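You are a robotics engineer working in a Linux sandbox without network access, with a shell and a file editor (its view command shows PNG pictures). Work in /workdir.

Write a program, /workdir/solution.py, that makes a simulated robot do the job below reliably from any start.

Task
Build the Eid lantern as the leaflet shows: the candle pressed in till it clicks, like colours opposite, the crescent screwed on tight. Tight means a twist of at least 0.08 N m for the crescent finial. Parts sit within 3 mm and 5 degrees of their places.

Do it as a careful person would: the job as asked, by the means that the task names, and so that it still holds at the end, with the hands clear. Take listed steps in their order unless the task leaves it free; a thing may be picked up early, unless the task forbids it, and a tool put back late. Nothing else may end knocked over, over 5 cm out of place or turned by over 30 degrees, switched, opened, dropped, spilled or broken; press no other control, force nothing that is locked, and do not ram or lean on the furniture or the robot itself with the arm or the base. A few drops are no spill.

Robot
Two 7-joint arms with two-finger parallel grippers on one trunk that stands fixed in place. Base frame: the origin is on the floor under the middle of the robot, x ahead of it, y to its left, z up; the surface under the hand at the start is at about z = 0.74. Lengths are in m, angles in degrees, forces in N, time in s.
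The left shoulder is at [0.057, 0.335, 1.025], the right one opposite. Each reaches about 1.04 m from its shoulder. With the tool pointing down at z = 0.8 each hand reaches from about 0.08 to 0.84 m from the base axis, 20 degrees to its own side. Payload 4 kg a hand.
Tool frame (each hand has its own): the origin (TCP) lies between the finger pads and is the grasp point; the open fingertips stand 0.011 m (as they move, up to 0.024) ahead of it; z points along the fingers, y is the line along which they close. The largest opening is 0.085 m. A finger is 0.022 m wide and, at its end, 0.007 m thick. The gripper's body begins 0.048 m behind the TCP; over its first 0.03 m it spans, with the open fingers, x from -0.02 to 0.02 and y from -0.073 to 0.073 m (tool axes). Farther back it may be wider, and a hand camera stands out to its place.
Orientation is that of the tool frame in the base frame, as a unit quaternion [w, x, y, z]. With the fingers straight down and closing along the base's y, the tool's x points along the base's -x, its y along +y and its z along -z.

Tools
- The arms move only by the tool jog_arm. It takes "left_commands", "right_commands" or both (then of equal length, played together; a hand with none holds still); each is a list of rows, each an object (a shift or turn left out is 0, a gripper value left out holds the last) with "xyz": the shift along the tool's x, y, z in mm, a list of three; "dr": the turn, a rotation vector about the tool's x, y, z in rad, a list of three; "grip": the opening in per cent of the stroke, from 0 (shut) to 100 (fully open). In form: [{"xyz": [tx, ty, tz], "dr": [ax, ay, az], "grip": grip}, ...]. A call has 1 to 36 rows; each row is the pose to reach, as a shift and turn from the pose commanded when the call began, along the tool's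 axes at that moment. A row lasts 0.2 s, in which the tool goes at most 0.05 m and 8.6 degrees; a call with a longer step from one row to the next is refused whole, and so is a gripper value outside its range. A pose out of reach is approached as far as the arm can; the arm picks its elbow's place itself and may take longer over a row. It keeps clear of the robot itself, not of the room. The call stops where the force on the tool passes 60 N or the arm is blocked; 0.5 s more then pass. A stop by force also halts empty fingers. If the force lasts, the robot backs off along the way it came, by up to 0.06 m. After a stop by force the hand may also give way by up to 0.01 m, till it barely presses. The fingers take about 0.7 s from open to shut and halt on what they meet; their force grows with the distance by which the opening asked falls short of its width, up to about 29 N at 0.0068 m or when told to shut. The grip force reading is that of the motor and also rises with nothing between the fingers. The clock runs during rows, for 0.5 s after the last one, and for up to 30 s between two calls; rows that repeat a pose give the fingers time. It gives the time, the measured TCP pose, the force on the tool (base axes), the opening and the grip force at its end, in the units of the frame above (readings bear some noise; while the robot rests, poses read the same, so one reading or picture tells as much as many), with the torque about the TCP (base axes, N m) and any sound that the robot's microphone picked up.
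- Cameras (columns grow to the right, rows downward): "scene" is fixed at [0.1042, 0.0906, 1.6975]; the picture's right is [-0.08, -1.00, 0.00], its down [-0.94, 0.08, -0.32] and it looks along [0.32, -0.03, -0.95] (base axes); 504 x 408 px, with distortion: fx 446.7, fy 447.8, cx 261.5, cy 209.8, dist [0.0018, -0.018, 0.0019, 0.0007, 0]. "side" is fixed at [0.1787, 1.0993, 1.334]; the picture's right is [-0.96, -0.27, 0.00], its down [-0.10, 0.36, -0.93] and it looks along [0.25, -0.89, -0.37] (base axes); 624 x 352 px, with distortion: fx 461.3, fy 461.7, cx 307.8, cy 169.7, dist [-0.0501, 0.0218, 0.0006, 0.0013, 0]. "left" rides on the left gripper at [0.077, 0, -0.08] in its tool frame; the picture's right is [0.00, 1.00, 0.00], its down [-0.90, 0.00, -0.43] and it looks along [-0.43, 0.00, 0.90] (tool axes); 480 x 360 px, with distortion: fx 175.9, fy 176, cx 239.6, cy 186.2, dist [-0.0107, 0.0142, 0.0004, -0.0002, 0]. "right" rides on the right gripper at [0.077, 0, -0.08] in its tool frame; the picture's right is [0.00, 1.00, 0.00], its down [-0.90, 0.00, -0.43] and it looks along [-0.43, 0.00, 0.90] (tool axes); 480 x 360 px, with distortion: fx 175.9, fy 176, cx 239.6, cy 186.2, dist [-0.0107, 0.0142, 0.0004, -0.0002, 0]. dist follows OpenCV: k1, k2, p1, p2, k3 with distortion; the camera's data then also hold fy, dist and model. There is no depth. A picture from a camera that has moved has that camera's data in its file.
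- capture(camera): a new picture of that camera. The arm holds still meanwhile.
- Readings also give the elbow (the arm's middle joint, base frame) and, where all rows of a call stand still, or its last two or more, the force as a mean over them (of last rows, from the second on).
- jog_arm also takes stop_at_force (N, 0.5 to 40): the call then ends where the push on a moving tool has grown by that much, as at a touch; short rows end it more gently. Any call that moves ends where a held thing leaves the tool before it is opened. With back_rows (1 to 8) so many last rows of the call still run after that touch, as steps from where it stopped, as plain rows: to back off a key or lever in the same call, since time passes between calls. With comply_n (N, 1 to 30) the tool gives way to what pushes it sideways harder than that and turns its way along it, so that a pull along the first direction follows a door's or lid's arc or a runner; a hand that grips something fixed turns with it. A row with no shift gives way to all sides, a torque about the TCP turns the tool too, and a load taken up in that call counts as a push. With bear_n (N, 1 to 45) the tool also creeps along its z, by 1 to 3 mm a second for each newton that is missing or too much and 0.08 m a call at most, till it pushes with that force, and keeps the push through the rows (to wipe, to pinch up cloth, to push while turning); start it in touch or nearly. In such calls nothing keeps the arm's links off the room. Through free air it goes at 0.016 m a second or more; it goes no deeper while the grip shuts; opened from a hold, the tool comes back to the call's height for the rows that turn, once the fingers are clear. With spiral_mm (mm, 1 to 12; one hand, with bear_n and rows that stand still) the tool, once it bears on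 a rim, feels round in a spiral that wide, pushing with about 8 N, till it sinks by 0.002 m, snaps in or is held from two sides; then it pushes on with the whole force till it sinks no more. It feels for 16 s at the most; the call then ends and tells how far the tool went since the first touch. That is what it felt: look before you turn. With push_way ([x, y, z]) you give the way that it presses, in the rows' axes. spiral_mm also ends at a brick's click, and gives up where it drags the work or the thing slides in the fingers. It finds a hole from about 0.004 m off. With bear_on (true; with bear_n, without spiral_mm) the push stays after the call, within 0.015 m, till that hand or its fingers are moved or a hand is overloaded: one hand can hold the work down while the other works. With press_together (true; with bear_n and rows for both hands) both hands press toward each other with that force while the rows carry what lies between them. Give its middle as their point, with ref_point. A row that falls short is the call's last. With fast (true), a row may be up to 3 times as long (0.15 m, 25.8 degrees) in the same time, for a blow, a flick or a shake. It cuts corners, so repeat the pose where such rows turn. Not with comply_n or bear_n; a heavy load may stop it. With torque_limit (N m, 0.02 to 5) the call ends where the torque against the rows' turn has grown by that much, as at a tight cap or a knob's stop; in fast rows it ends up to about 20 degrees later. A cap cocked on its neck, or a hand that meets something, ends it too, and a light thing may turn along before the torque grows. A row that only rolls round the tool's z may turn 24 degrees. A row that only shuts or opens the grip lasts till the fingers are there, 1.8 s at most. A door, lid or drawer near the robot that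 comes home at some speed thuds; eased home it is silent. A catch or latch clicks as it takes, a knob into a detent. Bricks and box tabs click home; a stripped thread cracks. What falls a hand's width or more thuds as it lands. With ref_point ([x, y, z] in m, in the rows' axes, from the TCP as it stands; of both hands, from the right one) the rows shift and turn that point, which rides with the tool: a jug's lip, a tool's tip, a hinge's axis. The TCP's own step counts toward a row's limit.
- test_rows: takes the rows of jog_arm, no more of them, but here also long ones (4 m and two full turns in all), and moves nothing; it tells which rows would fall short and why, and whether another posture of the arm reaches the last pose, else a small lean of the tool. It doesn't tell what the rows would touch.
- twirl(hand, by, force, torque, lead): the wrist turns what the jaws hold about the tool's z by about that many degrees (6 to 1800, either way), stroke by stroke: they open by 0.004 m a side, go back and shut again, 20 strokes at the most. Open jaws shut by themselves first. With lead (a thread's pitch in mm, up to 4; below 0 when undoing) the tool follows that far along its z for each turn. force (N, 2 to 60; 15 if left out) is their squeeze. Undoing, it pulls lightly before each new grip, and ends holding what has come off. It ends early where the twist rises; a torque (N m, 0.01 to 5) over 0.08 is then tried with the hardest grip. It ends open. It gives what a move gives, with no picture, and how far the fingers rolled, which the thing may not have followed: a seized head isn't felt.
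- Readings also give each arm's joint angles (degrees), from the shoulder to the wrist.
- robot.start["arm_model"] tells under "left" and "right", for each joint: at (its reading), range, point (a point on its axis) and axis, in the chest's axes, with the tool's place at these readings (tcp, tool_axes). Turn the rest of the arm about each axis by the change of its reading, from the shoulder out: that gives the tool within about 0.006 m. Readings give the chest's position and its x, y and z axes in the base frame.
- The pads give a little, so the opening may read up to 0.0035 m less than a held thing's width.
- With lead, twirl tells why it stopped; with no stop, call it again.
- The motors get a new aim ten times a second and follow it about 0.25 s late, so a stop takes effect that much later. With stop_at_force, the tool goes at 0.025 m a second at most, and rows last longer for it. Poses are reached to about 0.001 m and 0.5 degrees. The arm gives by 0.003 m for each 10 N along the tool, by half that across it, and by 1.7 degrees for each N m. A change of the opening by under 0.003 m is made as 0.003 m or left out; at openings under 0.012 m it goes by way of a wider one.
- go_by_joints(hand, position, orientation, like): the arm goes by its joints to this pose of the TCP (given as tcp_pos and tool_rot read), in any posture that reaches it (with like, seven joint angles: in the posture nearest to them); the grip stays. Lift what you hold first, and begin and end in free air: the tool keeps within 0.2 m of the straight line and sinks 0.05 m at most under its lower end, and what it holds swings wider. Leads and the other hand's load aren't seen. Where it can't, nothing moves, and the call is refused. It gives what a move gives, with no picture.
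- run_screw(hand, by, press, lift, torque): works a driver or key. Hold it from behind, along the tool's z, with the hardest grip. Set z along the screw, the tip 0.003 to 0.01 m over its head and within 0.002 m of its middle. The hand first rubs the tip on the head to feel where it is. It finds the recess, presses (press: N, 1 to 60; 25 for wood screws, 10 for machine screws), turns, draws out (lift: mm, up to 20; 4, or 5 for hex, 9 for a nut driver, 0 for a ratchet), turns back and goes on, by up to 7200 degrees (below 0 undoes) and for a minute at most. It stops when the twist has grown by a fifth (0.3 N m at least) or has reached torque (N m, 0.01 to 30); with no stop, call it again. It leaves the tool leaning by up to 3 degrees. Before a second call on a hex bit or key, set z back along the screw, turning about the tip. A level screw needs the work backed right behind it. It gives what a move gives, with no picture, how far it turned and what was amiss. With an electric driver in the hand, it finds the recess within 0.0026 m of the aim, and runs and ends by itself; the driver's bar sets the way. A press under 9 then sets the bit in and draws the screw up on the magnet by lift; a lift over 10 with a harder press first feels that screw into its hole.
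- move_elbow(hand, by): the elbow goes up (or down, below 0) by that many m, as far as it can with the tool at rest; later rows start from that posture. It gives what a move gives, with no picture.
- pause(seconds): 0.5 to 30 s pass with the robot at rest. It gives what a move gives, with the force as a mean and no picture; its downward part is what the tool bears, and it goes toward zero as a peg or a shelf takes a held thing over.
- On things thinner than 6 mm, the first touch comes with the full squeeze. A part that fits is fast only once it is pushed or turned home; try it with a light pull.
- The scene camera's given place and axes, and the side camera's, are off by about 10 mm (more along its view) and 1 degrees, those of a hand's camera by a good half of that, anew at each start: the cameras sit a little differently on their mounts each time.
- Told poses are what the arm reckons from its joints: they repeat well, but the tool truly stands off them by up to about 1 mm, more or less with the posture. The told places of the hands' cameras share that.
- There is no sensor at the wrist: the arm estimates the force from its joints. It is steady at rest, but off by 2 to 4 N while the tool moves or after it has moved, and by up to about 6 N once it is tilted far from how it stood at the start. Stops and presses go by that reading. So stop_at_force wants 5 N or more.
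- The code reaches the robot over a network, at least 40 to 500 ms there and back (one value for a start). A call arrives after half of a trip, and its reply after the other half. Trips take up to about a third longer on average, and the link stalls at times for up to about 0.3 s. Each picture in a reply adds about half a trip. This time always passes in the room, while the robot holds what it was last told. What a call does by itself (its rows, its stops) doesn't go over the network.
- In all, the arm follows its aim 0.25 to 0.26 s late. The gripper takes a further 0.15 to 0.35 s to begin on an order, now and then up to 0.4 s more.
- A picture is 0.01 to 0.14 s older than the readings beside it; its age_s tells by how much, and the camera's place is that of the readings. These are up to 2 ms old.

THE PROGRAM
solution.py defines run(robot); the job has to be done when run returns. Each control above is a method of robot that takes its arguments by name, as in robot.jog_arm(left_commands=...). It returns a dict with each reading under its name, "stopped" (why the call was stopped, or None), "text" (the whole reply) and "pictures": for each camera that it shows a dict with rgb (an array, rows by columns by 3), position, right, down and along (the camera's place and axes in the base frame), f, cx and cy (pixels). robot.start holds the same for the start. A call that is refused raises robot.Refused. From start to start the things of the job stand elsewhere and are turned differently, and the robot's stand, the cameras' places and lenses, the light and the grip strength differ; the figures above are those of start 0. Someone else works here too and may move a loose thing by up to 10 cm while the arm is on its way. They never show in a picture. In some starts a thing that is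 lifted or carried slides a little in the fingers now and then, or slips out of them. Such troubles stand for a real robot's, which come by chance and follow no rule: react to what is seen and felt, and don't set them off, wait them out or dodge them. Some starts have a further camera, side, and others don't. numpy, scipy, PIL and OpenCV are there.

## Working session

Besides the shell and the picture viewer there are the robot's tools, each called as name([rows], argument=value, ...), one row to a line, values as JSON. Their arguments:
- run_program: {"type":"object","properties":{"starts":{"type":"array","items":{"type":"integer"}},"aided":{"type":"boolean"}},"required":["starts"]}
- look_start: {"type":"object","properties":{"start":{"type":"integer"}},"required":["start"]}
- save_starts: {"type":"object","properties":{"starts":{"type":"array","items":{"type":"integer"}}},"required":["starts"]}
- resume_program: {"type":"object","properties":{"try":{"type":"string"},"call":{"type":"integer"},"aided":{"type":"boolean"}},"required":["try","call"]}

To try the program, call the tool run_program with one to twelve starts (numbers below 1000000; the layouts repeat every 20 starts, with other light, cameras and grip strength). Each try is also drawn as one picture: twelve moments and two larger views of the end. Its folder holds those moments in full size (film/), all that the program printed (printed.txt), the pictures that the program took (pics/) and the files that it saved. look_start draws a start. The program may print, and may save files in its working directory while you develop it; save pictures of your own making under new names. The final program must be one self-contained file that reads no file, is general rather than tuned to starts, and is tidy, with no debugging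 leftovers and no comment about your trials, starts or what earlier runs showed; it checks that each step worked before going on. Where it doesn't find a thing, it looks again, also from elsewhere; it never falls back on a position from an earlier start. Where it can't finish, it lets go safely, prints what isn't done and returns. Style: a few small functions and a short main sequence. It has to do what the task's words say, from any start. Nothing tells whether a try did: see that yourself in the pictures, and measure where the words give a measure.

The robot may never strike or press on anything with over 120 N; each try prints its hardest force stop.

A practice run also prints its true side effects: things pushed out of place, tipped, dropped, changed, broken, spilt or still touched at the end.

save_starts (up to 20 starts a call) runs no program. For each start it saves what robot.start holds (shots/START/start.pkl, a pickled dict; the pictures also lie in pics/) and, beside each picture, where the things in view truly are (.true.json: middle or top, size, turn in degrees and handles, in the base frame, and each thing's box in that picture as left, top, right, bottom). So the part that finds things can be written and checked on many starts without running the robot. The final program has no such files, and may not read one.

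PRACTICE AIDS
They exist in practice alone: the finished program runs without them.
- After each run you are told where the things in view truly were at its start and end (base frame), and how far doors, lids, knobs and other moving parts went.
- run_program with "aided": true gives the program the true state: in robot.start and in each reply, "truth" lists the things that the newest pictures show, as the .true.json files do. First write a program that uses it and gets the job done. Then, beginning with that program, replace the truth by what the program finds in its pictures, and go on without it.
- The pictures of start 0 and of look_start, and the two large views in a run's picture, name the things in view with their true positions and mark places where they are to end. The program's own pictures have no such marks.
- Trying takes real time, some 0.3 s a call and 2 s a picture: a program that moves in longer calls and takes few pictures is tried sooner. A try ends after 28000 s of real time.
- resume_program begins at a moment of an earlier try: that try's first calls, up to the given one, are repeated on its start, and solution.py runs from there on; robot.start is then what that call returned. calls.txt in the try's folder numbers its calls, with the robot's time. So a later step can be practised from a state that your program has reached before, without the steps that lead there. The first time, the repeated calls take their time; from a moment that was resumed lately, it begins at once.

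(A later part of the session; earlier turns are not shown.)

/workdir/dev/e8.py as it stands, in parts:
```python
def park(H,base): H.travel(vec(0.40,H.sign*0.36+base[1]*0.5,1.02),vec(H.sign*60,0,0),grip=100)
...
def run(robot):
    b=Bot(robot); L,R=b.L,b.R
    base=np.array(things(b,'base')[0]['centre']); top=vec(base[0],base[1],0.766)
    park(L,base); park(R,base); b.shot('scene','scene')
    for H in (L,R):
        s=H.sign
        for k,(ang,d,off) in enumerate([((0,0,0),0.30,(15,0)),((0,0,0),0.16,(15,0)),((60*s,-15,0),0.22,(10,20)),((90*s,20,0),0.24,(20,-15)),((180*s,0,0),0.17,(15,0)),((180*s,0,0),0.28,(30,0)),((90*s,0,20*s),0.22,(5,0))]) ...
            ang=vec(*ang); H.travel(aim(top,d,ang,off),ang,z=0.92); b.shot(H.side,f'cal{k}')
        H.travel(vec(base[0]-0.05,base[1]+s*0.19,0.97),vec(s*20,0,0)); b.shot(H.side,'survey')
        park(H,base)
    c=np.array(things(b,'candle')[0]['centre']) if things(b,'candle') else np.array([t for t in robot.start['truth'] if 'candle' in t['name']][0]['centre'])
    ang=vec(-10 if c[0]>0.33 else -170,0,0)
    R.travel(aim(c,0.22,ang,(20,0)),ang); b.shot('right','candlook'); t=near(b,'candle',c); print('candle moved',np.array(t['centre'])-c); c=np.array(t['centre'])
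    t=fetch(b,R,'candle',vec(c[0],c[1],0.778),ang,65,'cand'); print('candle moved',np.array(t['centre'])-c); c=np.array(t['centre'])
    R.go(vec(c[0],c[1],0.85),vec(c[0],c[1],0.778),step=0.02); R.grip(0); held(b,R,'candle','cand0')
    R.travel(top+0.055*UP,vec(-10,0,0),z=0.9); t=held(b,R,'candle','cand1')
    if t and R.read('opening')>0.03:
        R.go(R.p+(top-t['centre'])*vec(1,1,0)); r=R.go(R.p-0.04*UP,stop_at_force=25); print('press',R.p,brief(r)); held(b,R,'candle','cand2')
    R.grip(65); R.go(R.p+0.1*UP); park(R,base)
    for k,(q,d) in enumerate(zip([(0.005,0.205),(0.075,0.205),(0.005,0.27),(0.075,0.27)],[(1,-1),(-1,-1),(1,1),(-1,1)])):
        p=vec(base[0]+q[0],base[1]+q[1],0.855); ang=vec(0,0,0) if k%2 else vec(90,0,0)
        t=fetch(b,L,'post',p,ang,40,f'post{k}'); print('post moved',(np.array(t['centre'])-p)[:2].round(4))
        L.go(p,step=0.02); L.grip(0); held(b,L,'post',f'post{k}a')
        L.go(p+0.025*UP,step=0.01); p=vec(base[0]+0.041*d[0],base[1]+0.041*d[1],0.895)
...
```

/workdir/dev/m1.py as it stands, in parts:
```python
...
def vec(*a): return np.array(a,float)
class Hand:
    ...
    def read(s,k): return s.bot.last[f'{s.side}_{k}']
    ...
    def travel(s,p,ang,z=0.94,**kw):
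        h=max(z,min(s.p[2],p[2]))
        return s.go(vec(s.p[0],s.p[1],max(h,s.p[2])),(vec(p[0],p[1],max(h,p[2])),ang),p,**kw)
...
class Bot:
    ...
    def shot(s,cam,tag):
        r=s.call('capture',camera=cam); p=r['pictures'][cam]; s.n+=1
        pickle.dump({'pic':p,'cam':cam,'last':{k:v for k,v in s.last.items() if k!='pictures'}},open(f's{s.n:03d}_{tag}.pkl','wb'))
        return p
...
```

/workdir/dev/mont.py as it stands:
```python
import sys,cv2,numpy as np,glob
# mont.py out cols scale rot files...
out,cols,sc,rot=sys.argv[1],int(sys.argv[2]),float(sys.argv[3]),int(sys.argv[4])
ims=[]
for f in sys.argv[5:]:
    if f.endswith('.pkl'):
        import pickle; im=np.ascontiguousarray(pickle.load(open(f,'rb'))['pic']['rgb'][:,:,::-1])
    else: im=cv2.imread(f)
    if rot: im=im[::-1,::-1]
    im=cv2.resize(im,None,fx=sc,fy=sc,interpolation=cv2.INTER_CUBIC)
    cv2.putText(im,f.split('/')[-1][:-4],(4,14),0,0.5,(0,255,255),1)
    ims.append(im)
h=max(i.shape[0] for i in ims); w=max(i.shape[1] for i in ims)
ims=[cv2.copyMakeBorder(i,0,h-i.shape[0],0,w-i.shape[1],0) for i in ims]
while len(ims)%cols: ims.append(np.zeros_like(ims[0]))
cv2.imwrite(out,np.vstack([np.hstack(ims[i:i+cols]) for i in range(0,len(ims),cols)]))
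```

```bash
cd /workdir; python - <<'E'
s=open('dev/e8.py').read()
s=s.replace("ang=vec(-10 if c[0]>0.33 else -170,0,0)","ang=vec(0,0,0) if c[0]>0.36 else vec(-170,-15*(np.hypot(c[0]-0.057,c[1]+0.335)<0.27),0)\n    if ang[0]<-90 and c[0]>base[0]-0.13 and c[1]<base[1]-0.1: ang=vec(-45,0,0)")
s=s.replace("R.travel(top+0.055*UP,vec(-10,0,0),z=0.9)","R.travel(top+0.055*UP,vec(-90,ang[1],0),z=0.92)")
s=s.replace("    park(L,base); park(R,base); b.shot('scene','scene')\n","""    park(L,base); park(R,base); b.shot('scene','scene')
    for rows in ([{'xyz':[0,0,100]},{'xyz':[0,0,100],'dr':[0,0,1.5]},{'xyz':[0,0,100],'dr':[0,0,3.0]}],[{'xyz':[0,0,100]},{'xyz':[0,0,100],'dr':[0,0,-1.5]},{'xyz':[0,0,100],'dr':[0,0,-3.0]}],[{'xyz':[-600,0,100]}]):
        r=robot.test_rows(right_commands=rows); print({k:v for k,v in r.items() if k not in('truth','pictures')})
""")
open('dev/e8.py','w').write(s)
E
cat dev/m1.py dev/e8.py > solution.py
```

```text
(no output)
```

run_program(starts=[4,5,6,7,8,9], aided=true)

```text
start 4: the program ran to its end; ended at 280 s after 187 calls; force stops 0; side effects: none; picture: runs/012_start4/film.png
truly, at the start (base frame, m): corner post middle [0.472, 0.327, 0.812], turned -90.0 degrees; corner post middle [0.472, 0.262, 0.812], turned -90.0 degrees; corner post middle [0.542, 0.327, 0.812], turned -90.0 degrees; corner post middle [0.542, 0.262, 0.812], turned -90.0 degrees; red window pane middle [0.472, -0.113, 0.797], turned -90.0 degrees; blue window pane middle [0.472, -0.213, 0.797], turned -90.0 degrees; red window pane middle [0.542, -0.213, 0.797], turned -90.0 degrees; blue window pane middle [0.542, -0.113, 0.797], turned -90.0 degrees; lantern roof middle [0.387, 0.293, 0.778], turned -96.0 degrees; battery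 candle middle [0.346, -0.24, 0.764], turned -22.0 degrees; crescent finial middle [0.328, -0.161, 0.759], turned 57.0 degrees; lantern base middle [0.467, 0.057, 0.759], turned -90.0 degrees; lantern jig middle [0.427, 0.057, 0.751], turned -90.0 degrees; leaflet middle [0.769, 0.104, 0.873], turned -70.0 degrees
truly, at the end (base frame, m): corner post middle [0.508, 0.098, 0.816], turned -90.0 degrees; corner post middle [0.508, 0.016, 0.816], turned -90.0 degrees; corner post middle [0.426, 0.098, 0.816], turned -90.0 degrees; corner post middle [0.426, 0.016, 0.816], turned -90.0 degrees; red window pane middle [0.508, 0.056, 0.817], turned -90.0 degrees; blue window pane middle [0.467, 0.016, 0.817], turned 180.0 degrees; red window pane middle [0.426, 0.057, 0.817], turned -90.0 degrees; blue window pane middle [0.467, 0.098, 0.817], turned 0.0 degrees; lantern roof middle [0.467, 0.057, 0.902], turned -90.0 degrees; battery candle middle [0.467, 0.057, 0.785], turned -64.0 degrees; crescent finial middle [0.329, -0.16, 0.759], turned 58.0 degrees; lantern base middle [0.467, 0.057, 0.759], turned -90.0 degrees; lantern jig middle [0.427, 0.057, 0.751], turned -90.0 degrees; leaflet middle [0.769, 0.104, 0.873], turned -70.0 degrees
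4 0.0163 0.8626] stopped in row 2 (left hand): the force on the tool changed 
post1c     t=116 inhand [ 0.3 -0.3 46.6] yaw -0.7 tilt 0 open 0.016 23.6
post moved [-0.  0.]
post2a     t=125 inhand [-0.3 -0.5 42.4] yaw 0.0 tilt 0 open 0.016 23.8
post2b     t=130 inhand [-0.4  0.9 42.8] yaw 0.0 tilt 0 open 0.016 23.9
press [0.5076 0.0978 0.8583] stopped in row 2 (left hand): the force on the tool changed 
post2c     t=133 inhand [-0.3 -0.4 42.3] yaw -0.2 tilt 0 open 0.016 24.3
post moved [0. 0.]
post3a     t=143 inhand [ 0.4 -0.5 43.8] yaw 0.0 tilt 0 open 0.016 24.2
post3b     t=147 inhand [ 0.4  0.3 43.1] yaw 0.0 tilt 0 open 0.016 23.6
press [0.4269 0.0981 0.8596] stopped in row 2 (left hand): the force on the tool changed 
post3c     t=151 inhand [ 0.9 -0.2 43.6] yaw 0.0 tilt 0 open 0.016 23.6
pane moved [-0.  0.]
pane0a     t=163 inhand [-1.2 -0.1 53. ] yaw 0.0 tilt 0 open 0.0027 19.5
pane0b     t=167 inhand [-1.  -0.6 52.8] yaw 0.0 tilt 0 open 0.0027 18.7
press [0.5085 0.0576 0.8702] stopped in row 4 (right hand): the force on the tool changed
pane0c     t=174 inhand [-1.4 -0.7 53.2] yaw 0.0 tilt 0 open 0.0027 18.9
pane moved [0. 0.]
pane1a     t=182 inhand [-0.3 -0.3 50.6] yaw 0.0 tilt 0 open 0.0027 18.9
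pane1b     t=187 inhand [-0.4  0.1 50.2] yaw 0.0 tilt 0 open 0.0027 19.4
press [0.4264 0.0571 0.8677] stopped in row 4 (right hand): the force on the tool changed
pane1c     t=195 inhand [-0.2 -0.3 50.7] yaw 0.0 tilt 0 open 0.0027 18.9
pane moved [0. 0.]
pane2a     t=202 inhand [-0.2  0.1 51.4] yaw 0.0 tilt 0 open 0.0027 19.2
pane2b     t=208 inhand [-0.7 -0.3 55.2] yaw 0.0 tilt 0 open 0.0027 19.3
press [0.4668 0.0983 0.8721] stopped in row 4 (right hand): the force on the tool changed
pane2c     t=215 inhand [-0.1 -0.2 55.1] yaw -0.2 tilt 0 open 0.0027 18.7
pane moved [-0.  0.]
pane3a     t=224 inhand [ 0.2 -0.4 50.7] yaw 0.0 tilt 0 open 0.0027 19.1
pane3b     t=230 inhand [-0.3 -0.1 50.8] yaw 0.0 tilt 0 open 0.0027 18.7
press [0.4675 0.0163 0.8678] stopped in row 4 (right hand): the force on the tool changed
pane3c     t=237 inhand [ 0.5  0.2 50.8] yaw 0.1 tilt 0 open 0.0027 19.3
roof moved [0. 0. 0.]
roof moved [0. 0. 0.]
roofa      t=252 inhand [ 0.6 -0.7 32.2] yaw 0.0 tilt 0 open 0.0299 23.6
roofb      t=256 inhand [-0.  -0.4 31.9] yaw 0.0 tilt 0 open 0.0299 23.3
press [0.467  0.0579 0.9342] stopped in row 2 (left hand): the force on the tool changed 
finial moved [0.001 0.001 0.   ]
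finial moved [0.001 0.001 0.   ]
finial moved [0.001 0.001 0.   ]

start 5: the program ran to its end; ended at 286 s after 185 calls; force stops 0; side effects: none; picture: runs/012_start5/film.png
truly, at the start (base frame, m): corner post middle [0.522, 0.177, 0.812], turned -90.0 degrees; corner post middle [0.522, 0.112, 0.812], turned -90.0 degrees; corner post middle [0.592, 0.177, 0.812], turned -90.0 degrees; corner post middle [0.592, 0.112, 0.812], turned -90.0 degrees; red window pane middle [0.522, -0.263, 0.797], turned -90.0 degrees; blue window pane middle [0.522, -0.363, 0.797], turned -90.0 degrees; red window pane middle [0.592, -0.363, 0.797], turned -90.0 degrees; blue window pane middle [0.592, -0.263, 0.797], turned -90.0 degrees; lantern roof middle [0.39, 0.083, 0.778], turned 89.0 degrees; battery candle middle [0.481, -0.273, 0.764], turned -134.0 degrees; crescent finial middle [0.348, -0.078, 0.759], turned -139.0 degrees; lantern jig middle [0.477, -0.093, 0.751], turned -90.0 degrees; lantern base middle [0.517, -0.093, 0.759], turned -90.0 degrees; leaflet middle [0.805, -0.122, 0.873], turned -85.0 degrees
truly, at the end (base frame, m): corner post middle [0.557, -0.052, 0.816], turned -89.0 degrees; corner post middle [0.557, -0.135, 0.816], turned -90.0 degrees; corner post middle [0.476, -0.052, 0.816], turned -91.0 degrees; corner post middle [0.475, -0.134, 0.816], turned -90.0 degrees; red window pane middle [0.557, -0.093, 0.817], turned -90.0 degrees; blue window pane middle [0.516, -0.135, 0.817], turned 180.0 degrees; red window pane middle [0.475, -0.094, 0.817], turned -90.0 degrees; blue window pane middle [0.517, -0.053, 0.817], turned 0.0 degrees; lantern roof middle [0.392, 0.022, 0.778], turned 88.0 degrees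; battery candle middle [0.516, -0.093, 0.785], turned 135.0 degrees; crescent finial middle [0.349, -0.076, 0.759], turned -139.0 degrees; lantern base middle [0.516, -0.093, 0.759], turned -90.0 degrees; lantern jig middle [0.476, -0.093, 0.751], turned -90.0 degrees; leaflet middle [0.805, -0.122, 0.873], turned -85.0 degrees
18 inhand [ 0.3  0.9 42.5] yaw 0.0 tilt 0 open 0.016 39.9
press [ 0.4762 -0.1337  0.8586] stopped in row 2 (left hand): the force on the tool changed 
post1c     t=122 inhand [ 0.1 -0.3 42.6] yaw 0.0 tilt 0 open 0.016 39.9
post moved [ 0. -0.]
post2a     t=131 inhand [-0.7  0.4 42.8] yaw 0.0 tilt 0 open 0.016 40.0
post2b     t=136 inhand [-0.9  0.4 43.2] yaw 0.0 tilt 0 open 0.016 39.7
press [ 0.5581 -0.0527  0.8587] stopped in row 2 (left hand): the force on the tool changed 
post2c     t=139 inhand [-0.9  0.2 42.7] yaw -0.2 tilt 0 open 0.016 39.7
post moved [ 0. -0.]
post3a     t=149 inhand [ 0.7  0.2 43.6] yaw 0.0 tilt 0 open 0.016 39.4
post3b     t=154 inhand [ 0.7  0.9 43.3] yaw 0.0 tilt 0 open 0.016 40.3
press [ 0.4771 -0.0528  0.8594] stopped in row 2 (left hand): the force on the tool changed 
post3c     t=157 inhand [ 1.1  0.7 43.4] yaw 0.2 tilt 0 open 0.016 39.9
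pane moved [0. 0.]
pane0a     t=170 inhand [-0.5 -1.2 50.9] yaw 0.0 tilt 1 open 0.0027 35.0
pane0b     t=174 inhand [-0.9 -0.7 51.3] yaw 0.0 tilt 1 open 0.0027 34.6
press [ 0.5592 -0.0928  0.8675] stopped in row 4 (right hand): the force on the tool changed
pane0c     t=181 inhand [-0.3 -0.8 50.5] yaw 0.2 tilt 1 open 0.0027 34.4
pane moved [0. 0.]
pane1a     t=190 inhand [-0.8 -0.7 51. ] yaw 0.0 tilt 1 open 0.0027 34.1
pane1b     t=194 inhand [-1.  -0.4 50.6] yaw 0.0 tilt 0 open 0.0027 34.9
press [ 0.4768 -0.0925  0.8677] stopped in row 4 (right hand): the force on the tool changed
pane1c     t=202 inhand [-1.7 -0.9 50.7] yaw 0.1 tilt 0 open 0.0027 34.5
pane moved [0. 0.]
pane2a     t=210 inhand [-0.  -1.  51.9] yaw 0.0 tilt 0 open 0.0027 34.3
pane2b     t=215 inhand [ 0.6  0.3 51.7] yaw 0.0 tilt 0 open 0.0027 34.2
press [ 0.5178 -0.0528  0.8689] stopped in row 4 (right hand): the force on the tool changed
pane2c     t=223 inhand [ 1.  -0.1 51.9] yaw -0.1 tilt 0 open 0.0027 34.6
pane moved [0. 0.]
pane3a     t=232 inhand [-0.1 -0.8 50.9] yaw 0.0 tilt 0 open 0.0027 34.8
pane3b     t=237 inhand [-1.3 -0.7 50.6] yaw 0.0 tilt 0 open 0.0027 34.7
press [ 0.5174 -0.1349  0.868 ] stopped in row 4 (right hand): the force on the tool changed
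pane3c     t=245 inhand [-1.2  0.1 51. ] yaw 0.1 tilt 0 open 0.0027 34.8
roof moved [0. 0. 0.]
roof moved [0. 0. 0.]
roofa      t=260 inhand [61.8 -3.7 30.7] yaw -1.0 tilt 0 open 0.0 28.6
roofb      t=263 inhand [-116.6  122.   181.6] yaw -3.0 tilt 0 open 0.0 28.5
finial moved [0.001 0.002 0.   ]
finial moved [0.001 0.002 0.   ]
finial moved [0.001 0.002 0.   ]

start 6: the program ran to its end; ended at 346 s after 187 calls; force stops 0; side effects: none; picture: runs/012_start6/film.png
truly, at the start (base frame, m): corner post middle [0.472, 0.277, 0.812], turned -90.0 degrees; corner post middle [0.472, 0.212, 0.812], turned -90.0 degrees; corner post middle [0.542, 0.277, 0.812], turned -90.0 degrees; corner post middle [0.542, 0.212, 0.812], turned -90.0 degrees; red window pane middle [0.472, -0.163, 0.797], turned -90.0 degrees; blue window pane middle [0.472, -0.263, 0.797], turned -90.0 degrees; red window pane middle [0.542, -0.263, 0.797], turned -90.0 degrees; blue window pane middle [0.542, -0.163, 0.797], turned -90.0 degrees; lantern roof middle [0.349, 0.177, 0.778], turned 150.0 degrees; battery candle middle [0.307, -0.278, 0.764], turned -137.0 degrees; crescent finial middle [0.408, -0.084, 0.759], turned 19.0 degrees; leaflet middle [0.743, -0.071, 0.873], turned -93.0 degrees; lantern base middle [0.467, 0.007, 0.759], turned -90.0 degrees; lantern jig middle [0.427, 0.007, 0.751], turned -90.0 degrees
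truly, at the end (base frame, m): corner post middle [0.508, 0.048, 0.816], turned -90.0 degrees; corner post middle [0.508, -0.034, 0.816], turned -90.0 degrees; corner post middle [0.426, 0.048, 0.816], turned -90.0 degrees; corner post middle [0.426, -0.034, 0.816], turned -90.0 degrees; red window pane middle [0.509, 0.006, 0.817], turned -90.0 degrees; blue window pane middle [0.467, -0.035, 0.817], turned -180.0 degrees; red window pane middle [0.426, 0.007, 0.817], turned -90.0 degrees; blue window pane middle [0.467, 0.048, 0.817], turned 0.0 degrees; lantern roof middle [0.467, 0.007, 0.902], turned -180.0 degrees; battery candle middle [0.467, 0.007, 0.785], turned -58.0 degrees; crescent finial middle [0.41, -0.083, 0.759], turned 19.0 degrees; lantern base middle [0.467, 0.007, 0.759], turned -90.0 degrees; lantern jig middle [0.427, 0.007, 0.751], turned -90.0 degrees; leaflet middle [0.743, -0.071, 0.873], turned -93.0 degrees
255 -0.0345  0.8593] stopped in row 2 (left hand): the force on the tool changed 
post1c     t=146 inhand [-0.2  0.4 43.3] yaw 0.1 tilt 0 open 0.016 38.1
post moved [-0.  0.]
post2a     t=158 inhand [ 0.5  0.1 42.9] yaw 0.0 tilt 0 open 0.016 37.5
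post2b     t=164 inhand [ 0.2  0.5 43. ] yaw 0.0 tilt 0 open 0.016 37.8
press [0.5086 0.0485 0.8591] stopped in row 2 (left hand): the force on the tool changed 
post2c     t=168 inhand [ 0.5 -0.5 43.1] yaw 0.0 tilt 0 open 0.016 37.9
post moved [0. 0.]
post3a     t=179 inhand [-1.  -0.3 42.5] yaw 0.0 tilt 0 open 0.016 37.2
post3b     t=185 inhand [-1.  -0.3 42.8] yaw 0.0 tilt 0 open 0.016 38.1
press [0.4246 0.0492 0.859 ] stopped in row 2 (left hand): the force on the tool changed 
post3c     t=190 inhand [-1.3  0.1 43. ] yaw -0.2 tilt 0 open 0.016 37.9
pane moved [-0.  0.]
pane0a     t=204 inhand [ 0.4  0.  50.6] yaw 0.0 tilt 0 open 0.0028 32.9
pane0b     t=209 inhand [ 0. -0. 50.] yaw 0.0 tilt 1 open 0.0028 32.7
press [0.5084 0.006  0.8677] stopped in row 4 (right hand): the force on the tool changed
pane0c     t=218 inhand [ 0.1  0.2 50.7] yaw -0.3 tilt 0 open 0.0028 32.7
pane moved [0. 0.]
pane1a     t=228 inhand [-0.1  0.2 50.9] yaw 0.0 tilt 0 open 0.0028 32.6
pane1b     t=233 inhand [-0.7  0.2 51.4] yaw 0.0 tilt 0 open 0.0028 33.1
press [0.4263 0.0071 0.8679] stopped in row 4 (right hand): the force on the tool changed
pane1c     t=242 inhand [-0.  -0.2 50.9] yaw 0.2 tilt 0 open 0.0028 32.9
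pane moved [0. 0.]
pane2a     t=252 inhand [-0.8  0.1 50.5] yaw 0.0 tilt 0 open 0.0028 32.6
pane2b     t=258 inhand [-1.3  0.1 50.6] yaw 0.0 tilt 0 open 0.0028 32.4
press [0.4667 0.0476 0.8676] stopped in row 4 (right hand): the force on the tool changed
pane2c     t=266 inhand [-0.4  0.2 50.6] yaw 0.1 tilt 0 open 0.0028 32.6
pane moved [-0.  0.]
pane3a     t=278 inhand [ 0.3 -0.5 52. ] yaw 0.0 tilt 0 open 0.0028 31.8
pane3b     t=284 inhand [-0.5  0.2 51.4] yaw 0.0 tilt 0 open 0.0028 33.0
press [ 0.4668 -0.034   0.8689] stopped in row 4 (right hand): the force on the tool changed
pane3c     t=292 inhand [ 0.2 -0.2 51.9] yaw -0.2 tilt 0 open 0.0028 32.8
roof moved [0. 0. 0.]
roof moved [0. 0. 0.]
roofa      t=312 inhand [ 0.9 -0.4 31.2] yaw 0.0 tilt 0 open 0.03 37.4
roofb      t=316 inhand [ 0.6 -0.5 31.9] yaw 0.0 tilt 1 open 0.03 37.9
press [0.4666 0.0081 0.9339] stopped in row 2 (left hand): the force on the tool changed 
finial moved [0.002 0.001 0.   ]
finial moved [0.002 0.001 0.   ]
finial moved [0.002 0.001 0.   ]

start 7: the program ran to its end; ended at 277 s after 187 calls; force stops 0; side effects: none; picture: runs/012_start7/film.png
truly, at the start (base frame, m): corner post middle [0.572, 0.227, 0.812], turned -90.0 degrees; corner post middle [0.572, 0.162, 0.812], turned -90.0 degrees; corner post middle [0.642, 0.227, 0.812], turned -90.0 degrees; corner post middle [0.642, 0.162, 0.812], turned -90.0 degrees; red window pane middle [0.572, -0.213, 0.797], turned -90.0 degrees; blue window pane middle [0.572, -0.313, 0.797], turned -90.0 degrees; red window pane middle [0.642, -0.313, 0.797], turned -90.0 degrees; blue window pane middle [0.642, -0.213, 0.797], turned -90.0 degrees; lantern roof middle [0.398, 0.086, 0.778], turned -96.0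 degrees; battery candle middle [0.401, -0.255, 0.764], turned -68.0 degrees; crescent finial middle [0.498, -0.281, 0.759], turned 30.0 degrees; lantern base middle [0.567, -0.043, 0.759], turned -90.0 degrees; lantern jig middle [0.527, -0.043, 0.751], turned -90.0 degrees; leaflet middle [0.871, -0.148, 0.873], turned -76.0 degrees
truly, at the end (base frame, m): corner post middle [0.608, -0.002, 0.816], turned -90.0 degrees; corner post middle [0.7, -0.069, 0.752], turned 0.0 degrees; corner post middle [0.526, -0.002, 0.816], turned -90.0 degrees; corner post middle [0.526, -0.084, 0.816], turned -90.0 degrees; red window pane middle [0.607, -0.043, 0.817], turned -91.0 degrees; blue window pane middle [0.567, -0.084, 0.817], turned -180.0 degrees; red window pane middle [0.526, -0.044, 0.817], turned -90.0 degrees; blue window pane middle [0.567, -0.002, 0.817], turned 0.0 degrees; lantern roof middle [0.567, -0.043, 0.902], turned -90.0 degrees; battery candle middle [0.567, -0.043, 0.785], turned -157.0 degrees; crescent finial middle [0.499, -0.28, 0.759], turned 30.0 degrees; lantern base middle [0.567, -0.043, 0.759], turned -90.0 degrees; lantern jig middle [0.527, -0.043, 0.751], turned -90.0 degrees; leaflet middle [0.871, -0.148, 0.873], turned -76.0 degrees
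left hand): the force on the tool changed 
post1c     t=116 inhand [-0.1 -0.7 44.4] yaw -0.1 tilt 0 open 0.016 35.3
post moved [ 0. -0.]
post2a     t=125 inhand [ 0.6 -0.4 42.4] yaw 0.0 tilt 0 open 0.016 34.6
post2b     t=129 inhand [ 0.4 -0.2 42. ] yaw 0.0 tilt 0 open 0.016 35.0
press [ 0.6077 -0.0009  0.8582] stopped in row 2 (left hand): the force on the tool changed 
post2c     t=133 inhand [ 0.  -0.4 42.2] yaw -0.0 tilt 0 open 0.016 34.5
post moved [ 0. -0.]
post3a     t=142 inhand [-0.5 -0.3 43. ] yaw 0.0 tilt 0 open 0.016 34.7
post3b     t=146 inhand [-0.2  0.1 43. ] yaw 0.0 tilt 0 open 0.016 34.6
press [ 0.5254 -0.0017  0.8587] stopped in row 2 (left hand): the force on the tool changed 
post3c     t=150 inhand [-0.6 -0.2 42.7] yaw 0.0 tilt 0 open 0.016 34.7
pane moved [0. 0.]
pane0a     t=162 inhand [ 0.7 -0.6 50.6] yaw 0.0 tilt 0 open 0.0028 29.7
pane0b     t=166 inhand [ 1.1 -0.4 51.2] yaw 0.0 tilt 0 open 0.0028 29.4
press [ 0.6089 -0.044   0.8677] stopped in row 4 (right hand): the force on the tool changed
pane0c     t=174 inhand [ 1.  -0.8 50.7] yaw 0.2 tilt 0 open 0.0028 29.3
pane moved [0. 0.]
pane1a     t=181 inhand [ 0.1 -0.3 50.6] yaw 0.0 tilt 1 open 0.0028 28.6
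pane1b     t=186 inhand [ 0.5  0.4 49.7] yaw 0.0 tilt 0 open 0.0028 29.4
press [ 0.5261 -0.0437  0.8672] stopped in row 4 (right hand): the force on the tool changed
pane1c     t=193 inhand [-0.3  0.  50.2] yaw 0.2 tilt 0 open 0.0028 29.0
pane moved [-0.001  0.   ]
pane2a     t=201 inhand [ 0.1 -0.  51. ] yaw 0.0 tilt 0 open 0.0028 29.3
pane2b     t=206 inhand [ 0.6  0.3 50.5] yaw 0.0 tilt 0 open 0.0028 29.5
press [ 0.5677 -0.0021  0.8679] stopped in row 4 (right hand): the force on the tool changed
pane2c     t=213 inhand [ 0.8 -0.1 50.9] yaw 0.1 tilt 0 open 0.0028 29.6
pane moved [-0.001  0.   ]
pane3a     t=222 inhand [ 0.7 -0.3 51.6] yaw 0.0 tilt 0 open 0.0028 29.5
pane3b     t=228 inhand [ 1.3  0.4 51.8] yaw 0.0 tilt 0 open 0.0028 29.2
press [ 0.5659 -0.0835  0.8686] stopped in row 4 (right hand): the force on the tool changed
pane3c     t=235 inhand [ 1.1  0.3 51.6] yaw -0.3 tilt 0 open 0.0028 30.3
roof moved [0. 0. 0.]
roof moved [0. 0. 0.]
roofa      t=250 inhand [-0.1 -0.6 32.8] yaw 0.0 tilt 0 open 0.0296 34.6
roofb      t=253 inhand [-0.2  0.6 32.1] yaw 1.0 tilt 0 open 0.0296 35.3
press [ 0.5678 -0.0434  0.9344] stopped in row 2 (left hand): the force on the tool changed 
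finial moved [0.001 0.001 0.   ]
finial moved [0.001 0.001 0.   ]
finial moved [0.001 0.001 0.   ]

start 8: the program ran to its end; ended at 272 s after 187 calls; force stops 0; side effects: none; picture: runs/012_start8/film.png
truly, at the start (base frame, m): corner post middle [0.422, 0.327, 0.812], turned -90.0 degrees; corner post middle [0.422, 0.262, 0.812], turned -90.0 degrees; corner post middle [0.492, 0.327, 0.812], turned -90.0 degrees; corner post middle [0.492, 0.262, 0.812], turned -90.0 degrees; red window pane middle [0.422, -0.113, 0.797], turned -90.0 degrees; blue window pane middle [0.422, -0.213, 0.797], turned -90.0 degrees; red window pane middle [0.492, -0.213, 0.797], turned -90.0 degrees; blue window pane middle [0.492, -0.113, 0.797], turned -90.0 degrees; lantern roof middle [0.288, 0.191, 0.778], turned 175.0 degrees; battery candle middle [0.274, -0.024, 0.764], turned 0.0 degrees; crescent finial middle [0.329, -0.233, 0.759], turned 33.0 degrees; lantern base middle [0.417, 0.057, 0.759], turned -90.0 degrees; leaflet middle [0.718, 0.02, 0.873], turned -79.0 degrees; lantern jig middle [0.377, 0.057, 0.751], turned -90.0 degrees
truly, at the end (base frame, m): corner post middle [0.458, 0.098, 0.816], turned -90.0 degrees; corner post middle [0.458, 0.016, 0.816], turned -91.0 degrees; corner post middle [0.376, 0.098, 0.816], turned -90.0 degrees; corner post middle [0.376, 0.016, 0.816], turned -91.0 degrees; red window pane middle [0.458, 0.057, 0.817], turned -90.0 degrees; blue window pane middle [0.417, 0.016, 0.817], turned -180.0 degrees; red window pane middle [0.376, 0.057, 0.817], turned -90.0 degrees; blue window pane middle [0.417, 0.098, 0.817], turned 0.0 degrees; lantern roof middle [0.417, 0.057, 0.902],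 turned 180.0 degrees; battery candle middle [0.417, 0.057, 0.785], turned 80.0 degrees; crescent finial middle [0.331, -0.232, 0.759], turned 34.0 degrees; lantern base middle [0.417, 0.057, 0.759], turned -90.0 degrees; lantern jig middle [0.377, 0.057, 0.751], turned -90.0 degrees; leaflet middle [0.718, 0.02, 0.873], turned -79.0 degrees
ess [0.3757 0.0166 0.8579] stopped in row 2 (left hand): the force on the tool changed 
post1c     t=114 inhand [-0.3 -0.4 41.9] yaw -0.1 tilt 0 open 0.016 25.7
post moved [0. 0.]
post2a     t=122 inhand [-0.   0.1 43.6] yaw 0.0 tilt 0 open 0.016 25.7
post2b     t=127 inhand [-0.6  0.7 43.2] yaw 0.0 tilt 0 open 0.016 25.8
press [0.4585 0.0979 0.8596] stopped in row 2 (left hand): the force on the tool changed 
post2c     t=130 inhand [-0.1  0.4 43.6] yaw 0.0 tilt 0 open 0.016 25.6
post moved [0. 0.]
post3a     t=139 inhand [ 0.7  0.  44. ] yaw 0.0 tilt 0 open 0.016 25.9
post3b     t=144 inhand [ 0.8 -0.3 44. ] yaw 0.0 tilt 0 open 0.016 25.8
press [0.3773 0.0983 0.8599] stopped in row 2 (left hand): the force on the tool changed 
post3c     t=147 inhand [ 0.5 -0.5 43.9] yaw 0.2 tilt 0 open 0.016 25.6
pane moved [0. 0.]
pane0a     t=159 inhand [ 1.1 -0.4 50.5] yaw 0.0 tilt 0 open 0.0028 21.7
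pane0b     t=163 inhand [ 1.2 -0.1 50. ] yaw 0.0 tilt 0 open 0.0028 20.8
press [0.4578 0.0556 0.8675] stopped in row 4 (right hand): the force on the tool changed
pane0c     t=170 inhand [ 1.4  0.1 50.5] yaw 0.2 tilt 0 open 0.0028 20.5
pane moved [0. 0.]
pane1a     t=178 inhand [ 0.2 -0.  51.4] yaw 0.0 tilt 0 open 0.0028 20.8
pane1b     t=182 inhand [ 0.1 -0.1 51.5] yaw 0.0 tilt 0 open 0.0028 20.7
press [0.3771 0.0568 0.8684] stopped in row 4 (right hand): the force on the tool changed
pane1c     t=189 inhand [ 0.3  0.1 51.4] yaw -0.1 tilt 0 open 0.0028 20.8
pane moved [0. 0.]
pane2a     t=197 inhand [ 0.5  0.5 51.7] yaw 0.0 tilt 0 open 0.0028 20.4
pane2b     t=203 inhand [-0.1  0.1 51.8] yaw 0.0 tilt 0 open 0.0028 20.7
press [0.4179 0.0977 0.8686] stopped in row 4 (right hand): the force on the tool changed
pane2c     t=210 inhand [ 1.   0.4 51.6] yaw 0.3 tilt 0 open 0.0028 20.9
pane moved [0. 0.]
pane3a     t=218 inhand [-0.4  0.4 50.3] yaw 0.0 tilt 1 open 0.0028 21.1
pane3b     t=224 inhand [-0.8 -0.3 50.2] yaw 0.0 tilt 0 open 0.0028 20.8
press [0.4178 0.0159 0.8676] stopped in row 4 (right hand): the force on the tool changed
pane3c     t=231 inhand [-0.8 -0.1 50.6] yaw -0.5 tilt 0 open 0.0028 21.6
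roof moved [0. 0. 0.]
roof moved [0. 0. 0.]
roofa      t=245 inhand [-0.3  0.5 32.7] yaw 0.0 tilt 0 open 0.03 25.6
roofb      t=248 inhand [-0.6  0.1 31.7] yaw 0.0 tilt 0 open 0.03 25.7
press [0.4171 0.0564 0.9346] stopped in row 2 (left hand): the force on the tool changed 
finial moved [0.002 0.001 0.   ]
finial moved [0.002 0.001 0.   ]
finial moved [0.002 0.001 0.   ]

start 9: the program ran to its end; ended at 342 s after 187 calls; force stops 0; side effects: none; picture: runs/012_start9/film.png
truly, at the start (base frame, m): corner post middle [0.522, 0.277, 0.812], turned -90.0 degrees; corner post middle [0.522, 0.212, 0.812], turned -90.0 degrees; corner post middle [0.592, 0.277, 0.812], turned -90.0 degrees; corner post middle [0.592, 0.212, 0.812], turned -90.0 degrees; red window pane middle [0.522, -0.163, 0.797], turned -90.0 degrees; blue window pane middle [0.522, -0.263, 0.797], turned -90.0 degrees; red window pane middle [0.592, -0.263, 0.797], turned -90.0 degrees; blue window pane middle [0.592, -0.163, 0.797], turned -90.0 degrees; lantern roof middle [0.365, 0.233, 0.778], turned 140.0 degrees; battery candle middle [0.456, -0.139, 0.764], turned -152.0 degrees; crescent finial middle [0.302, -0.181, 0.753], turned -37.0 degrees; lantern jig middle [0.477, 0.007, 0.751], turned -90.0 degrees; lantern base middle [0.517, 0.007, 0.759], turned -90.0 degrees; leaflet middle [0.81, -0.086, 0.873], turned -98.0 degrees
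truly, at the end (base frame, m): corner post middle [0.558, 0.048, 0.816], turned -90.0 degrees; corner post middle [0.558, -0.034, 0.816], turned -89.0 degrees; corner post middle [0.476, 0.048, 0.816], turned -90.0 degrees; corner post middle [0.476, -0.034, 0.816], turned -90.0 degrees; red window pane middle [0.558, 0.007, 0.817], turned -90.0 degrees; blue window pane middle [0.517, -0.035, 0.817], turned 180.0 degrees; red window pane middle [0.477, 0.007, 0.817], turned -90.0 degrees; blue window pane middle [0.518, 0.048, 0.817], turned 0.0 degrees; lantern roof middle [0.517, 0.006, 0.902], turned 180.0 degrees; battery candle middle [0.517, 0.007, 0.785], turned 118.0 degrees; crescent finial middle [0.302, -0.181, 0.753], turned -37.0 degrees; lantern base middle [0.517, 0.007, 0.759], turned -90.0 degrees; lantern jig middle [0.477, 0.007, 0.751], turned -90.0 degrees; leaflet middle [0.81, -0.086, 0.873], turned -98.0 degrees
open 0.016 39.1
press [ 0.4763 -0.0343  0.8584] stopped in row 2 (left hand): the force on the tool changed 
post1c     t=142 inhand [ 0.3  0.4 42.4] yaw -0.1 tilt 0 open 0.016 38.7
post moved [0. 0.]
post2a     t=153 inhand [ 0.   0.5 43. ] yaw 0.0 tilt 0 open 0.016 38.6
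post2b     t=159 inhand [-0.7 -0.1 42.2] yaw 0.0 tilt 0 open 0.016 39.5
press [0.5576 0.0477 0.8591] stopped in row 2 (left hand): the force on the tool changed 
post2c     t=164 inhand [-0.3 -0.3 43.1] yaw 0.2 tilt 0 open 0.016 38.9
post moved [0. 0.]
post3a     t=175 inhand [ 0.4 -0.  43. ] yaw 0.0 tilt 0 open 0.016 39.2
post3b     t=180 inhand [ 1.1  0.8 44.8] yaw 0.0 tilt 0 open 0.016 38.5
press [0.4773 0.0471 0.8611] stopped in row 2 (left hand): the force on the tool changed 
post3c     t=185 inhand [ 0.  -0.1 45.1] yaw 0.1 tilt 0 open 0.016 38.9
pane moved [0. 0.]
pane0a     t=201 inhand [-0.5  0.6 50.7] yaw 0.0 tilt 0 open 0.0029 33.4
pane0b     t=206 inhand [-0.2 -0.2 50.1] yaw 0.0 tilt 0 open 0.0029 33.6
press [0.5581 0.0074 0.8675] stopped in row 4 (right hand): the force on the tool changed
pane0c     t=214 inhand [-0.3  0.1 50.5] yaw 0.1 tilt 0 open 0.0029 34.0
pane moved [0. 0.]
pane1a     t=225 inhand [-0.1 -0.5 50.2] yaw 0.0 tilt 0 open 0.0029 33.2
pane1b     t=231 inhand [ 0.2  0.2 54.7] yaw 0.0 tilt 0 open 0.0029 34.3
press [0.4767 0.0066 0.8717] stopped in row 4 (right hand): the force on the tool changed
pane1c     t=238 inhand [ 0.4  0.5 54.7] yaw 0.1 tilt 0 open 0.0029 33.4
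pane moved [0. 0.]
pane2a     t=249 inhand [-0.7  0.  50.8] yaw 0.0 tilt 0 open 0.0029 33.4
pane2b     t=255 inhand [-0.3  0.4 50.1] yaw 0.0 tilt 0 open 0.0029 33.1
press [0.5166 0.0482 0.8679] stopped in row 4 (right hand): the force on the tool changed
pane2c     t=263 inhand [-0.3 -0.4 50.9] yaw -0.1 tilt 0 open 0.0029 33.6
pane moved [0. 0.]
pane3a     t=275 inhand [ 0.2  0.4 51.5] yaw 0.0 tilt 0 open 0.0029 32.9
pane3b     t=281 inhand [ 0.1 -0.3 53.7] yaw 0.0 tilt 0 open 0.0029 33.7
press [ 0.5174 -0.0343  0.874 ] stopped in row 4 (right hand): the force on the tool changed
pane3c     t=289 inhand [-0.4  0.4 57. ] yaw 0.2 tilt 0 open 0.0029 33.5
roof moved [0. 0. 0.]
roof moved [0. 0. 0.]
roofa      t=309 inhand [-1.  -0.2 31.8] yaw 0.0 tilt 0 open 0.0301 38.2
roofb      t=313 inhand [-1.8 -0.1 31.2] yaw 0.0 tilt 0 open 0.0301 38.4
press [0.5176 0.0051 0.9335] stopped in row 2 (left hand): the force on the tool changed 
finial moved [0. 0. 0.]
finial moved [0. 0. 0.]
finial moved [0. 0. 0.]
```

```bash
cd /workdir; head -24 runs/012_start7/printed.txt | cut -c1-900; for s in 4 5 6 8 9; do echo $s; sed -n 4,18p runs/012_start$s/printed.txt | grep -v "post moved \[ *-\?0\. *-\?0\. *\]" | cut -c1-120; done
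```

```text
{'stopped': None, 'text': 'every row is in reach', 'every row is in reach': ''}
{'stopped': None, 'text': 'right hand would fall short: row 3 (row 3: joint 6, 7 at its end (1 is at the shoulder); short by 0.001 m and 41.0 degrees; another posture of the arm reaches the last pose)', 'right hand would fall short': 'row 3 (row 3: joint 6, 7 at its end (1 is at the shoulder); short by 0.001 m and 41.0 degrees; another posture of the arm reaches the last pose)'}
{'stopped': None, 'text': 'right hand would fall short: row 1 (row 1: joint 4 at its end (1 is at the shoulder); short by 0.172 m and 0.0 degrees; no clear posture reaches the last pose from here)', 'right hand would fall short': 'row 1 (row 1: joint 4 at its end (1 is at the shoulder); short by 0.172 m and 0.0 degrees; no clear posture reaches the last pose from here)'}
candle moved [0. 0. 0.]
candle moved [0. 0. 0.]
cand0      t=70 inhand [-0.2  0.1 13.3] yaw 22.0 tilt 0 open 0.038 35.3
cand1      t=75 inhand [-1.3 -0.1 13.9] yaw 22.0 tilt 0 open 0.038 34.7
press [ 0.5668 -0.0416  0.7987] heard: snap | stopped in row 2 (right hand): the force on the tool changed by as much as was asked; the commanded pose now lies on the row's line, as 
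cand2      t=78 inhand [-1.4  0.1 13.7] yaw 21.8 tilt 0 open 0.038 34.9
post moved [0. 0.]
post0a     t=90 inhand [-0.3  0.4 43. ] yaw 0.0 tilt 0 open 0.016 34.4
SHORT left [ 0.608 -0.084  0.895] [90.  0.  0.] [ 0.6058 -0.0742  0.9995] [36.3, 66.9, -18.9, 1.8, 18.8, 111.2, 53.3] left hand out of reach, approached as far as the arm can: row 10 (row 10: joint 4 at its end (1 is at the shoulder); short by 0.011 m and 0.0 degrees)
post0b     t=95 inhand [-0.3  0.  42.5] yaw 0.2 tilt 0 open 0.016 34.9
SHORT left [ 0.6078 -0.0842  0.9995] [89.8  0.2  0.3] [ 0.6056 -0.0759  0.9996] [36.5, 67.1, -18.8, 1.1, 18.8, 111.4, 53.3] left hand out of reach, approached as far as the arm can: row 1 (row 1: joint 4 at its end (1 is at the shoulder); short by 0.008 m and 0.0 degrees)
press [ 0.6056 -0.0759  0.9496] 
post0c     t=98 inhand [-0.7  0.5 42.3] yaw 0.1 tilt 0 open 0.016 34.6
SHORT left [ 0.6056 -0.0759  1.0196] [89.9  0.2  0.4] [ 0.6048 -0.0755  1.0044] [36.3, 66.4, -18.5, 1.8, 18.1, 111.2, 53.1] left hand out of reach, approached as far as the arm can: row 2 (row 2: joint 4 at its end (1 is at the shoulder); short by 0.015 m and 0.0 degrees)
post moved [0. 0.]
post1a     t=108 inhand [-0.3 -0.9 44.6] yaw 0.0 tilt 0 open 0.016 35.0
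post1b     t=112 inhand [-0.3 -1.2 44.4] yaw 0.0 tilt 0 open 0.016 35.5
press [ 0.5258 -0.0836  0.8604] stopped in row 2 (left hand): the force on the tool changed 
post1c     t=116 inhand [-0.1 -0.7 44.4] yaw -0.1 tilt 0 open 0.016 35.3
post moved [ 0. -0.]
post2a     t=125 inhand [ 0.6 -0.4 42.4] yaw 0.0 tilt 0 open 0.016 34.6
4
candle moved [0. 0. 0.]
candle moved [0. 0. 0.]
cand0      t=70 inhand [-0.6  0.  12.9] yaw 23.0 tilt 0 open 0.0376 23.8
cand1      t=74 inhand [-0.7 -0.5 15.6] yaw 26.0 tilt 0 open 0.0376 24.3
press [0.4672 0.0577 0.7985] heard: snap | stopped in row 2 (right hand): the force on the tool changed by as much as wa
cand2      t=77 inhand [-0.8 -0.2 13.5] yaw 26.0 tilt 0 open 0.0376 23.6
post0a     t=90 inhand [-0.1 -0.1 43.3] yaw 0.0 tilt 0 open 0.016 23.8
post0b     t=95 inhand [-0.7  0.4 42.3] yaw 0.0 tilt 0 open 0.016 23.6
press [0.5088 0.0158 0.8592] stopped in row 2 (left hand): the force on the tool changed 
post0c     t=98 inhand [-0.3 -0.1 43.2] yaw -0.2 tilt 0 open 0.016 23.8
post1a     t=108 inhand [ 0.3  0.3 42.5] yaw 0.0 tilt 0 open 0.016 23.9
post1b     t=112 inhand [-0.1  0.2 46.5] yaw -1.0 tilt 0 open 0.016 24.0
press [0.4264 0.0163 0.8626] stopped in row 2 (left hand): the force on the tool changed 
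5
candle moved [0. 0. 0.]
candle moved [0. 0. 0.]
cand0      t=73 inhand [ 0.3  0.1 12.8] yaw -44.0 tilt 0 open 0.0376 39.6
cand1      t=78 inhand [-0.4 -0.8 13. ] yaw -44.0 tilt 0 open 0.0376 39.7
press [ 0.5175 -0.0921  0.798 ] heard: snap | stopped in row 2 (right hand): the force on the tool changed by as much as
cand2      t=82 inhand [-0.9 -0.5 13. ] yaw -44.2 tilt 0 open 0.0376 39.7
post0a     t=94 inhand [-0.7 -0.4 43.3] yaw 0.0 tilt 0 open 0.016 39.9
post0b     t=100 inhand [-0.7  0.3 43.8] yaw 0.0 tilt 0 open 0.016 40.1
press [ 0.5582 -0.1347  0.859 ] stopped in row 2 (left hand): the force on the tool changed 
post0c     t=104 inhand [-0.7 -0.7 43. ] yaw 0.2 tilt 0 open 0.016 40.2
post1a     t=113 inhand [-0.1  0.4 42.7] yaw 0.0 tilt 0 open 0.016 40.0
post1b     t=118 inhand [ 0.3  0.9 42.5] yaw 0.0 tilt 0 open 0.016 39.9
press [ 0.4762 -0.1337  0.8586] stopped in row 2 (left hand): the force on the tool changed 
6
candle moved [0. 0. 0.]
candle moved [0. 0. 0.]
cand0      t=90 inhand [ 2.6  0.2 12.7] yaw 32.0 tilt 0 open 0.038 37.7
cand1      t=95 inhand [ 2.5  0.2 12. ] yaw 32.0 tilt 0 open 0.038 37.5
press [0.4666 0.007  0.7978] heard: snap | stopped in row 2 (right hand): the force on the tool changed by as much as wa
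cand2      t=100 inhand [ 3.3  0.5 12.4] yaw 32.0 tilt 0 open 0.038 37.9
post0a     t=114 inhand [ 0.3 -0.6 42.4] yaw 0.0 tilt 0 open 0.016 37.4
post0b     t=120 inhand [ 0.1 -0.3 42.8] yaw 0.0 tilt 0 open 0.016 37.8
press [ 0.5077 -0.0337  0.8587] stopped in row 2 (left hand): the force on the tool changed 
post0c     t=124 inhand [ 0.4 -0.5 42.7] yaw 0.2 tilt 0 open 0.016 37.5
post1a     t=136 inhand [-0.2 -0.1 43.5] yaw 0.0 tilt 0 open 0.016 37.0
post1b     t=141 inhand [-0.2  0.6 42.4] yaw 0.0 tilt 0 open 0.016 38.1
press [ 0.4255 -0.0345  0.8593] stopped in row 2 (left hand): the force on the tool changed 
8
candle moved [0. 0. 0.]
candle moved [0. 0. 0.]
cand0      t=70 inhand [ 0.4 -0.2 12.9] yaw -10.0 tilt 0 open 0.0376 25.6
cand1      t=74 inhand [-0.2 -0.3 13.8] yaw -10.0 tilt 0 open 0.0376 26.0
press [0.417  0.0568 0.7981] heard: snap | stopped in row 2 (right hand): the force on the tool changed by as much as wa
cand2      t=77 inhand [ 0.2 -0.  13.1] yaw -10.0 tilt 0 open 0.0376 26.0
post0a     t=89 inhand [-0.1  0.1 43.1] yaw 0.0 tilt 0 open 0.016 25.6
post0b     t=93 inhand [-0.7  0.2 42.5] yaw 0.0 tilt 0 open 0.016 25.8
press [0.4585 0.0158 0.8611] stopped in row 2 (left hand): the force on the tool changed 
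post0c     t=97 inhand [-0.3  0.3 45.1] yaw 0.1 tilt 0 open 0.016 26.3
post1a     t=105 inhand [-0.5 -0.8 42.2] yaw 0.0 tilt 0 open 0.016 25.7
post1b     t=110 inhand [ 0.1 -0.  42.1] yaw 0.0 tilt 0 open 0.016 25.9
press [0.3757 0.0166 0.8579] stopped in row 2 (left hand): the force on the tool changed 
9
candle moved [0. 0. 0.]
candle moved [0. 0. 0.]
cand0      t=85 inhand [-0.5  0.1 13. ] yaw 28.0 tilt 0 open 0.0378 38.8
cand1      t=91 inhand [-1.3 -0.8 13.2] yaw 28.0 tilt 0 open 0.0378 39.1
press [0.5173 0.0077 0.798 ] heard: snap | stopped in row 2 (right hand): the force on the tool changed by as much as wa
cand2      t=95 inhand [-0.7 -0.3 13. ] yaw 27.8 tilt 0 open 0.0378 38.7
post0a     t=110 inhand [-1.3  0.3 43.3] yaw 0.0 tilt 0 open 0.016 38.6
post0b     t=116 inhand [-1.1  0.3 42.6] yaw 0.0 tilt 0 open 0.016 38.8
press [ 0.5577 -0.0348  0.8589] stopped in row 2 (left hand): the force on the tool changed 
post0c     t=120 inhand [-1.8 -0.3 42.9] yaw 0.2 tilt 0 open 0.016 39.0
post1a     t=132 inhand [-0.1  0.4 42.4] yaw 0.0 tilt 0 open 0.016 38.8
post1b     t=138 inhand [-0.2  0.1 41.9] yaw 0.0 tilt 0 open 0.016 39.1
press [ 0.4763 -0.0343  0.8584] stopped in row 2 (left hand): the force on the tool changed 
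```

```bash
cd /workdir; python dev/mont.py v/a.png 4 1 1 runs/01[12]_start*/s002_cal0.pkl runs/012_start[456]/s010*.pkl; python dev/mont.py v/b.png 4 1 1 runs/01[12]_start*/s017_survey.pkl runs/012_start[789]/s009*.pkl
```

```text
(no output)
```

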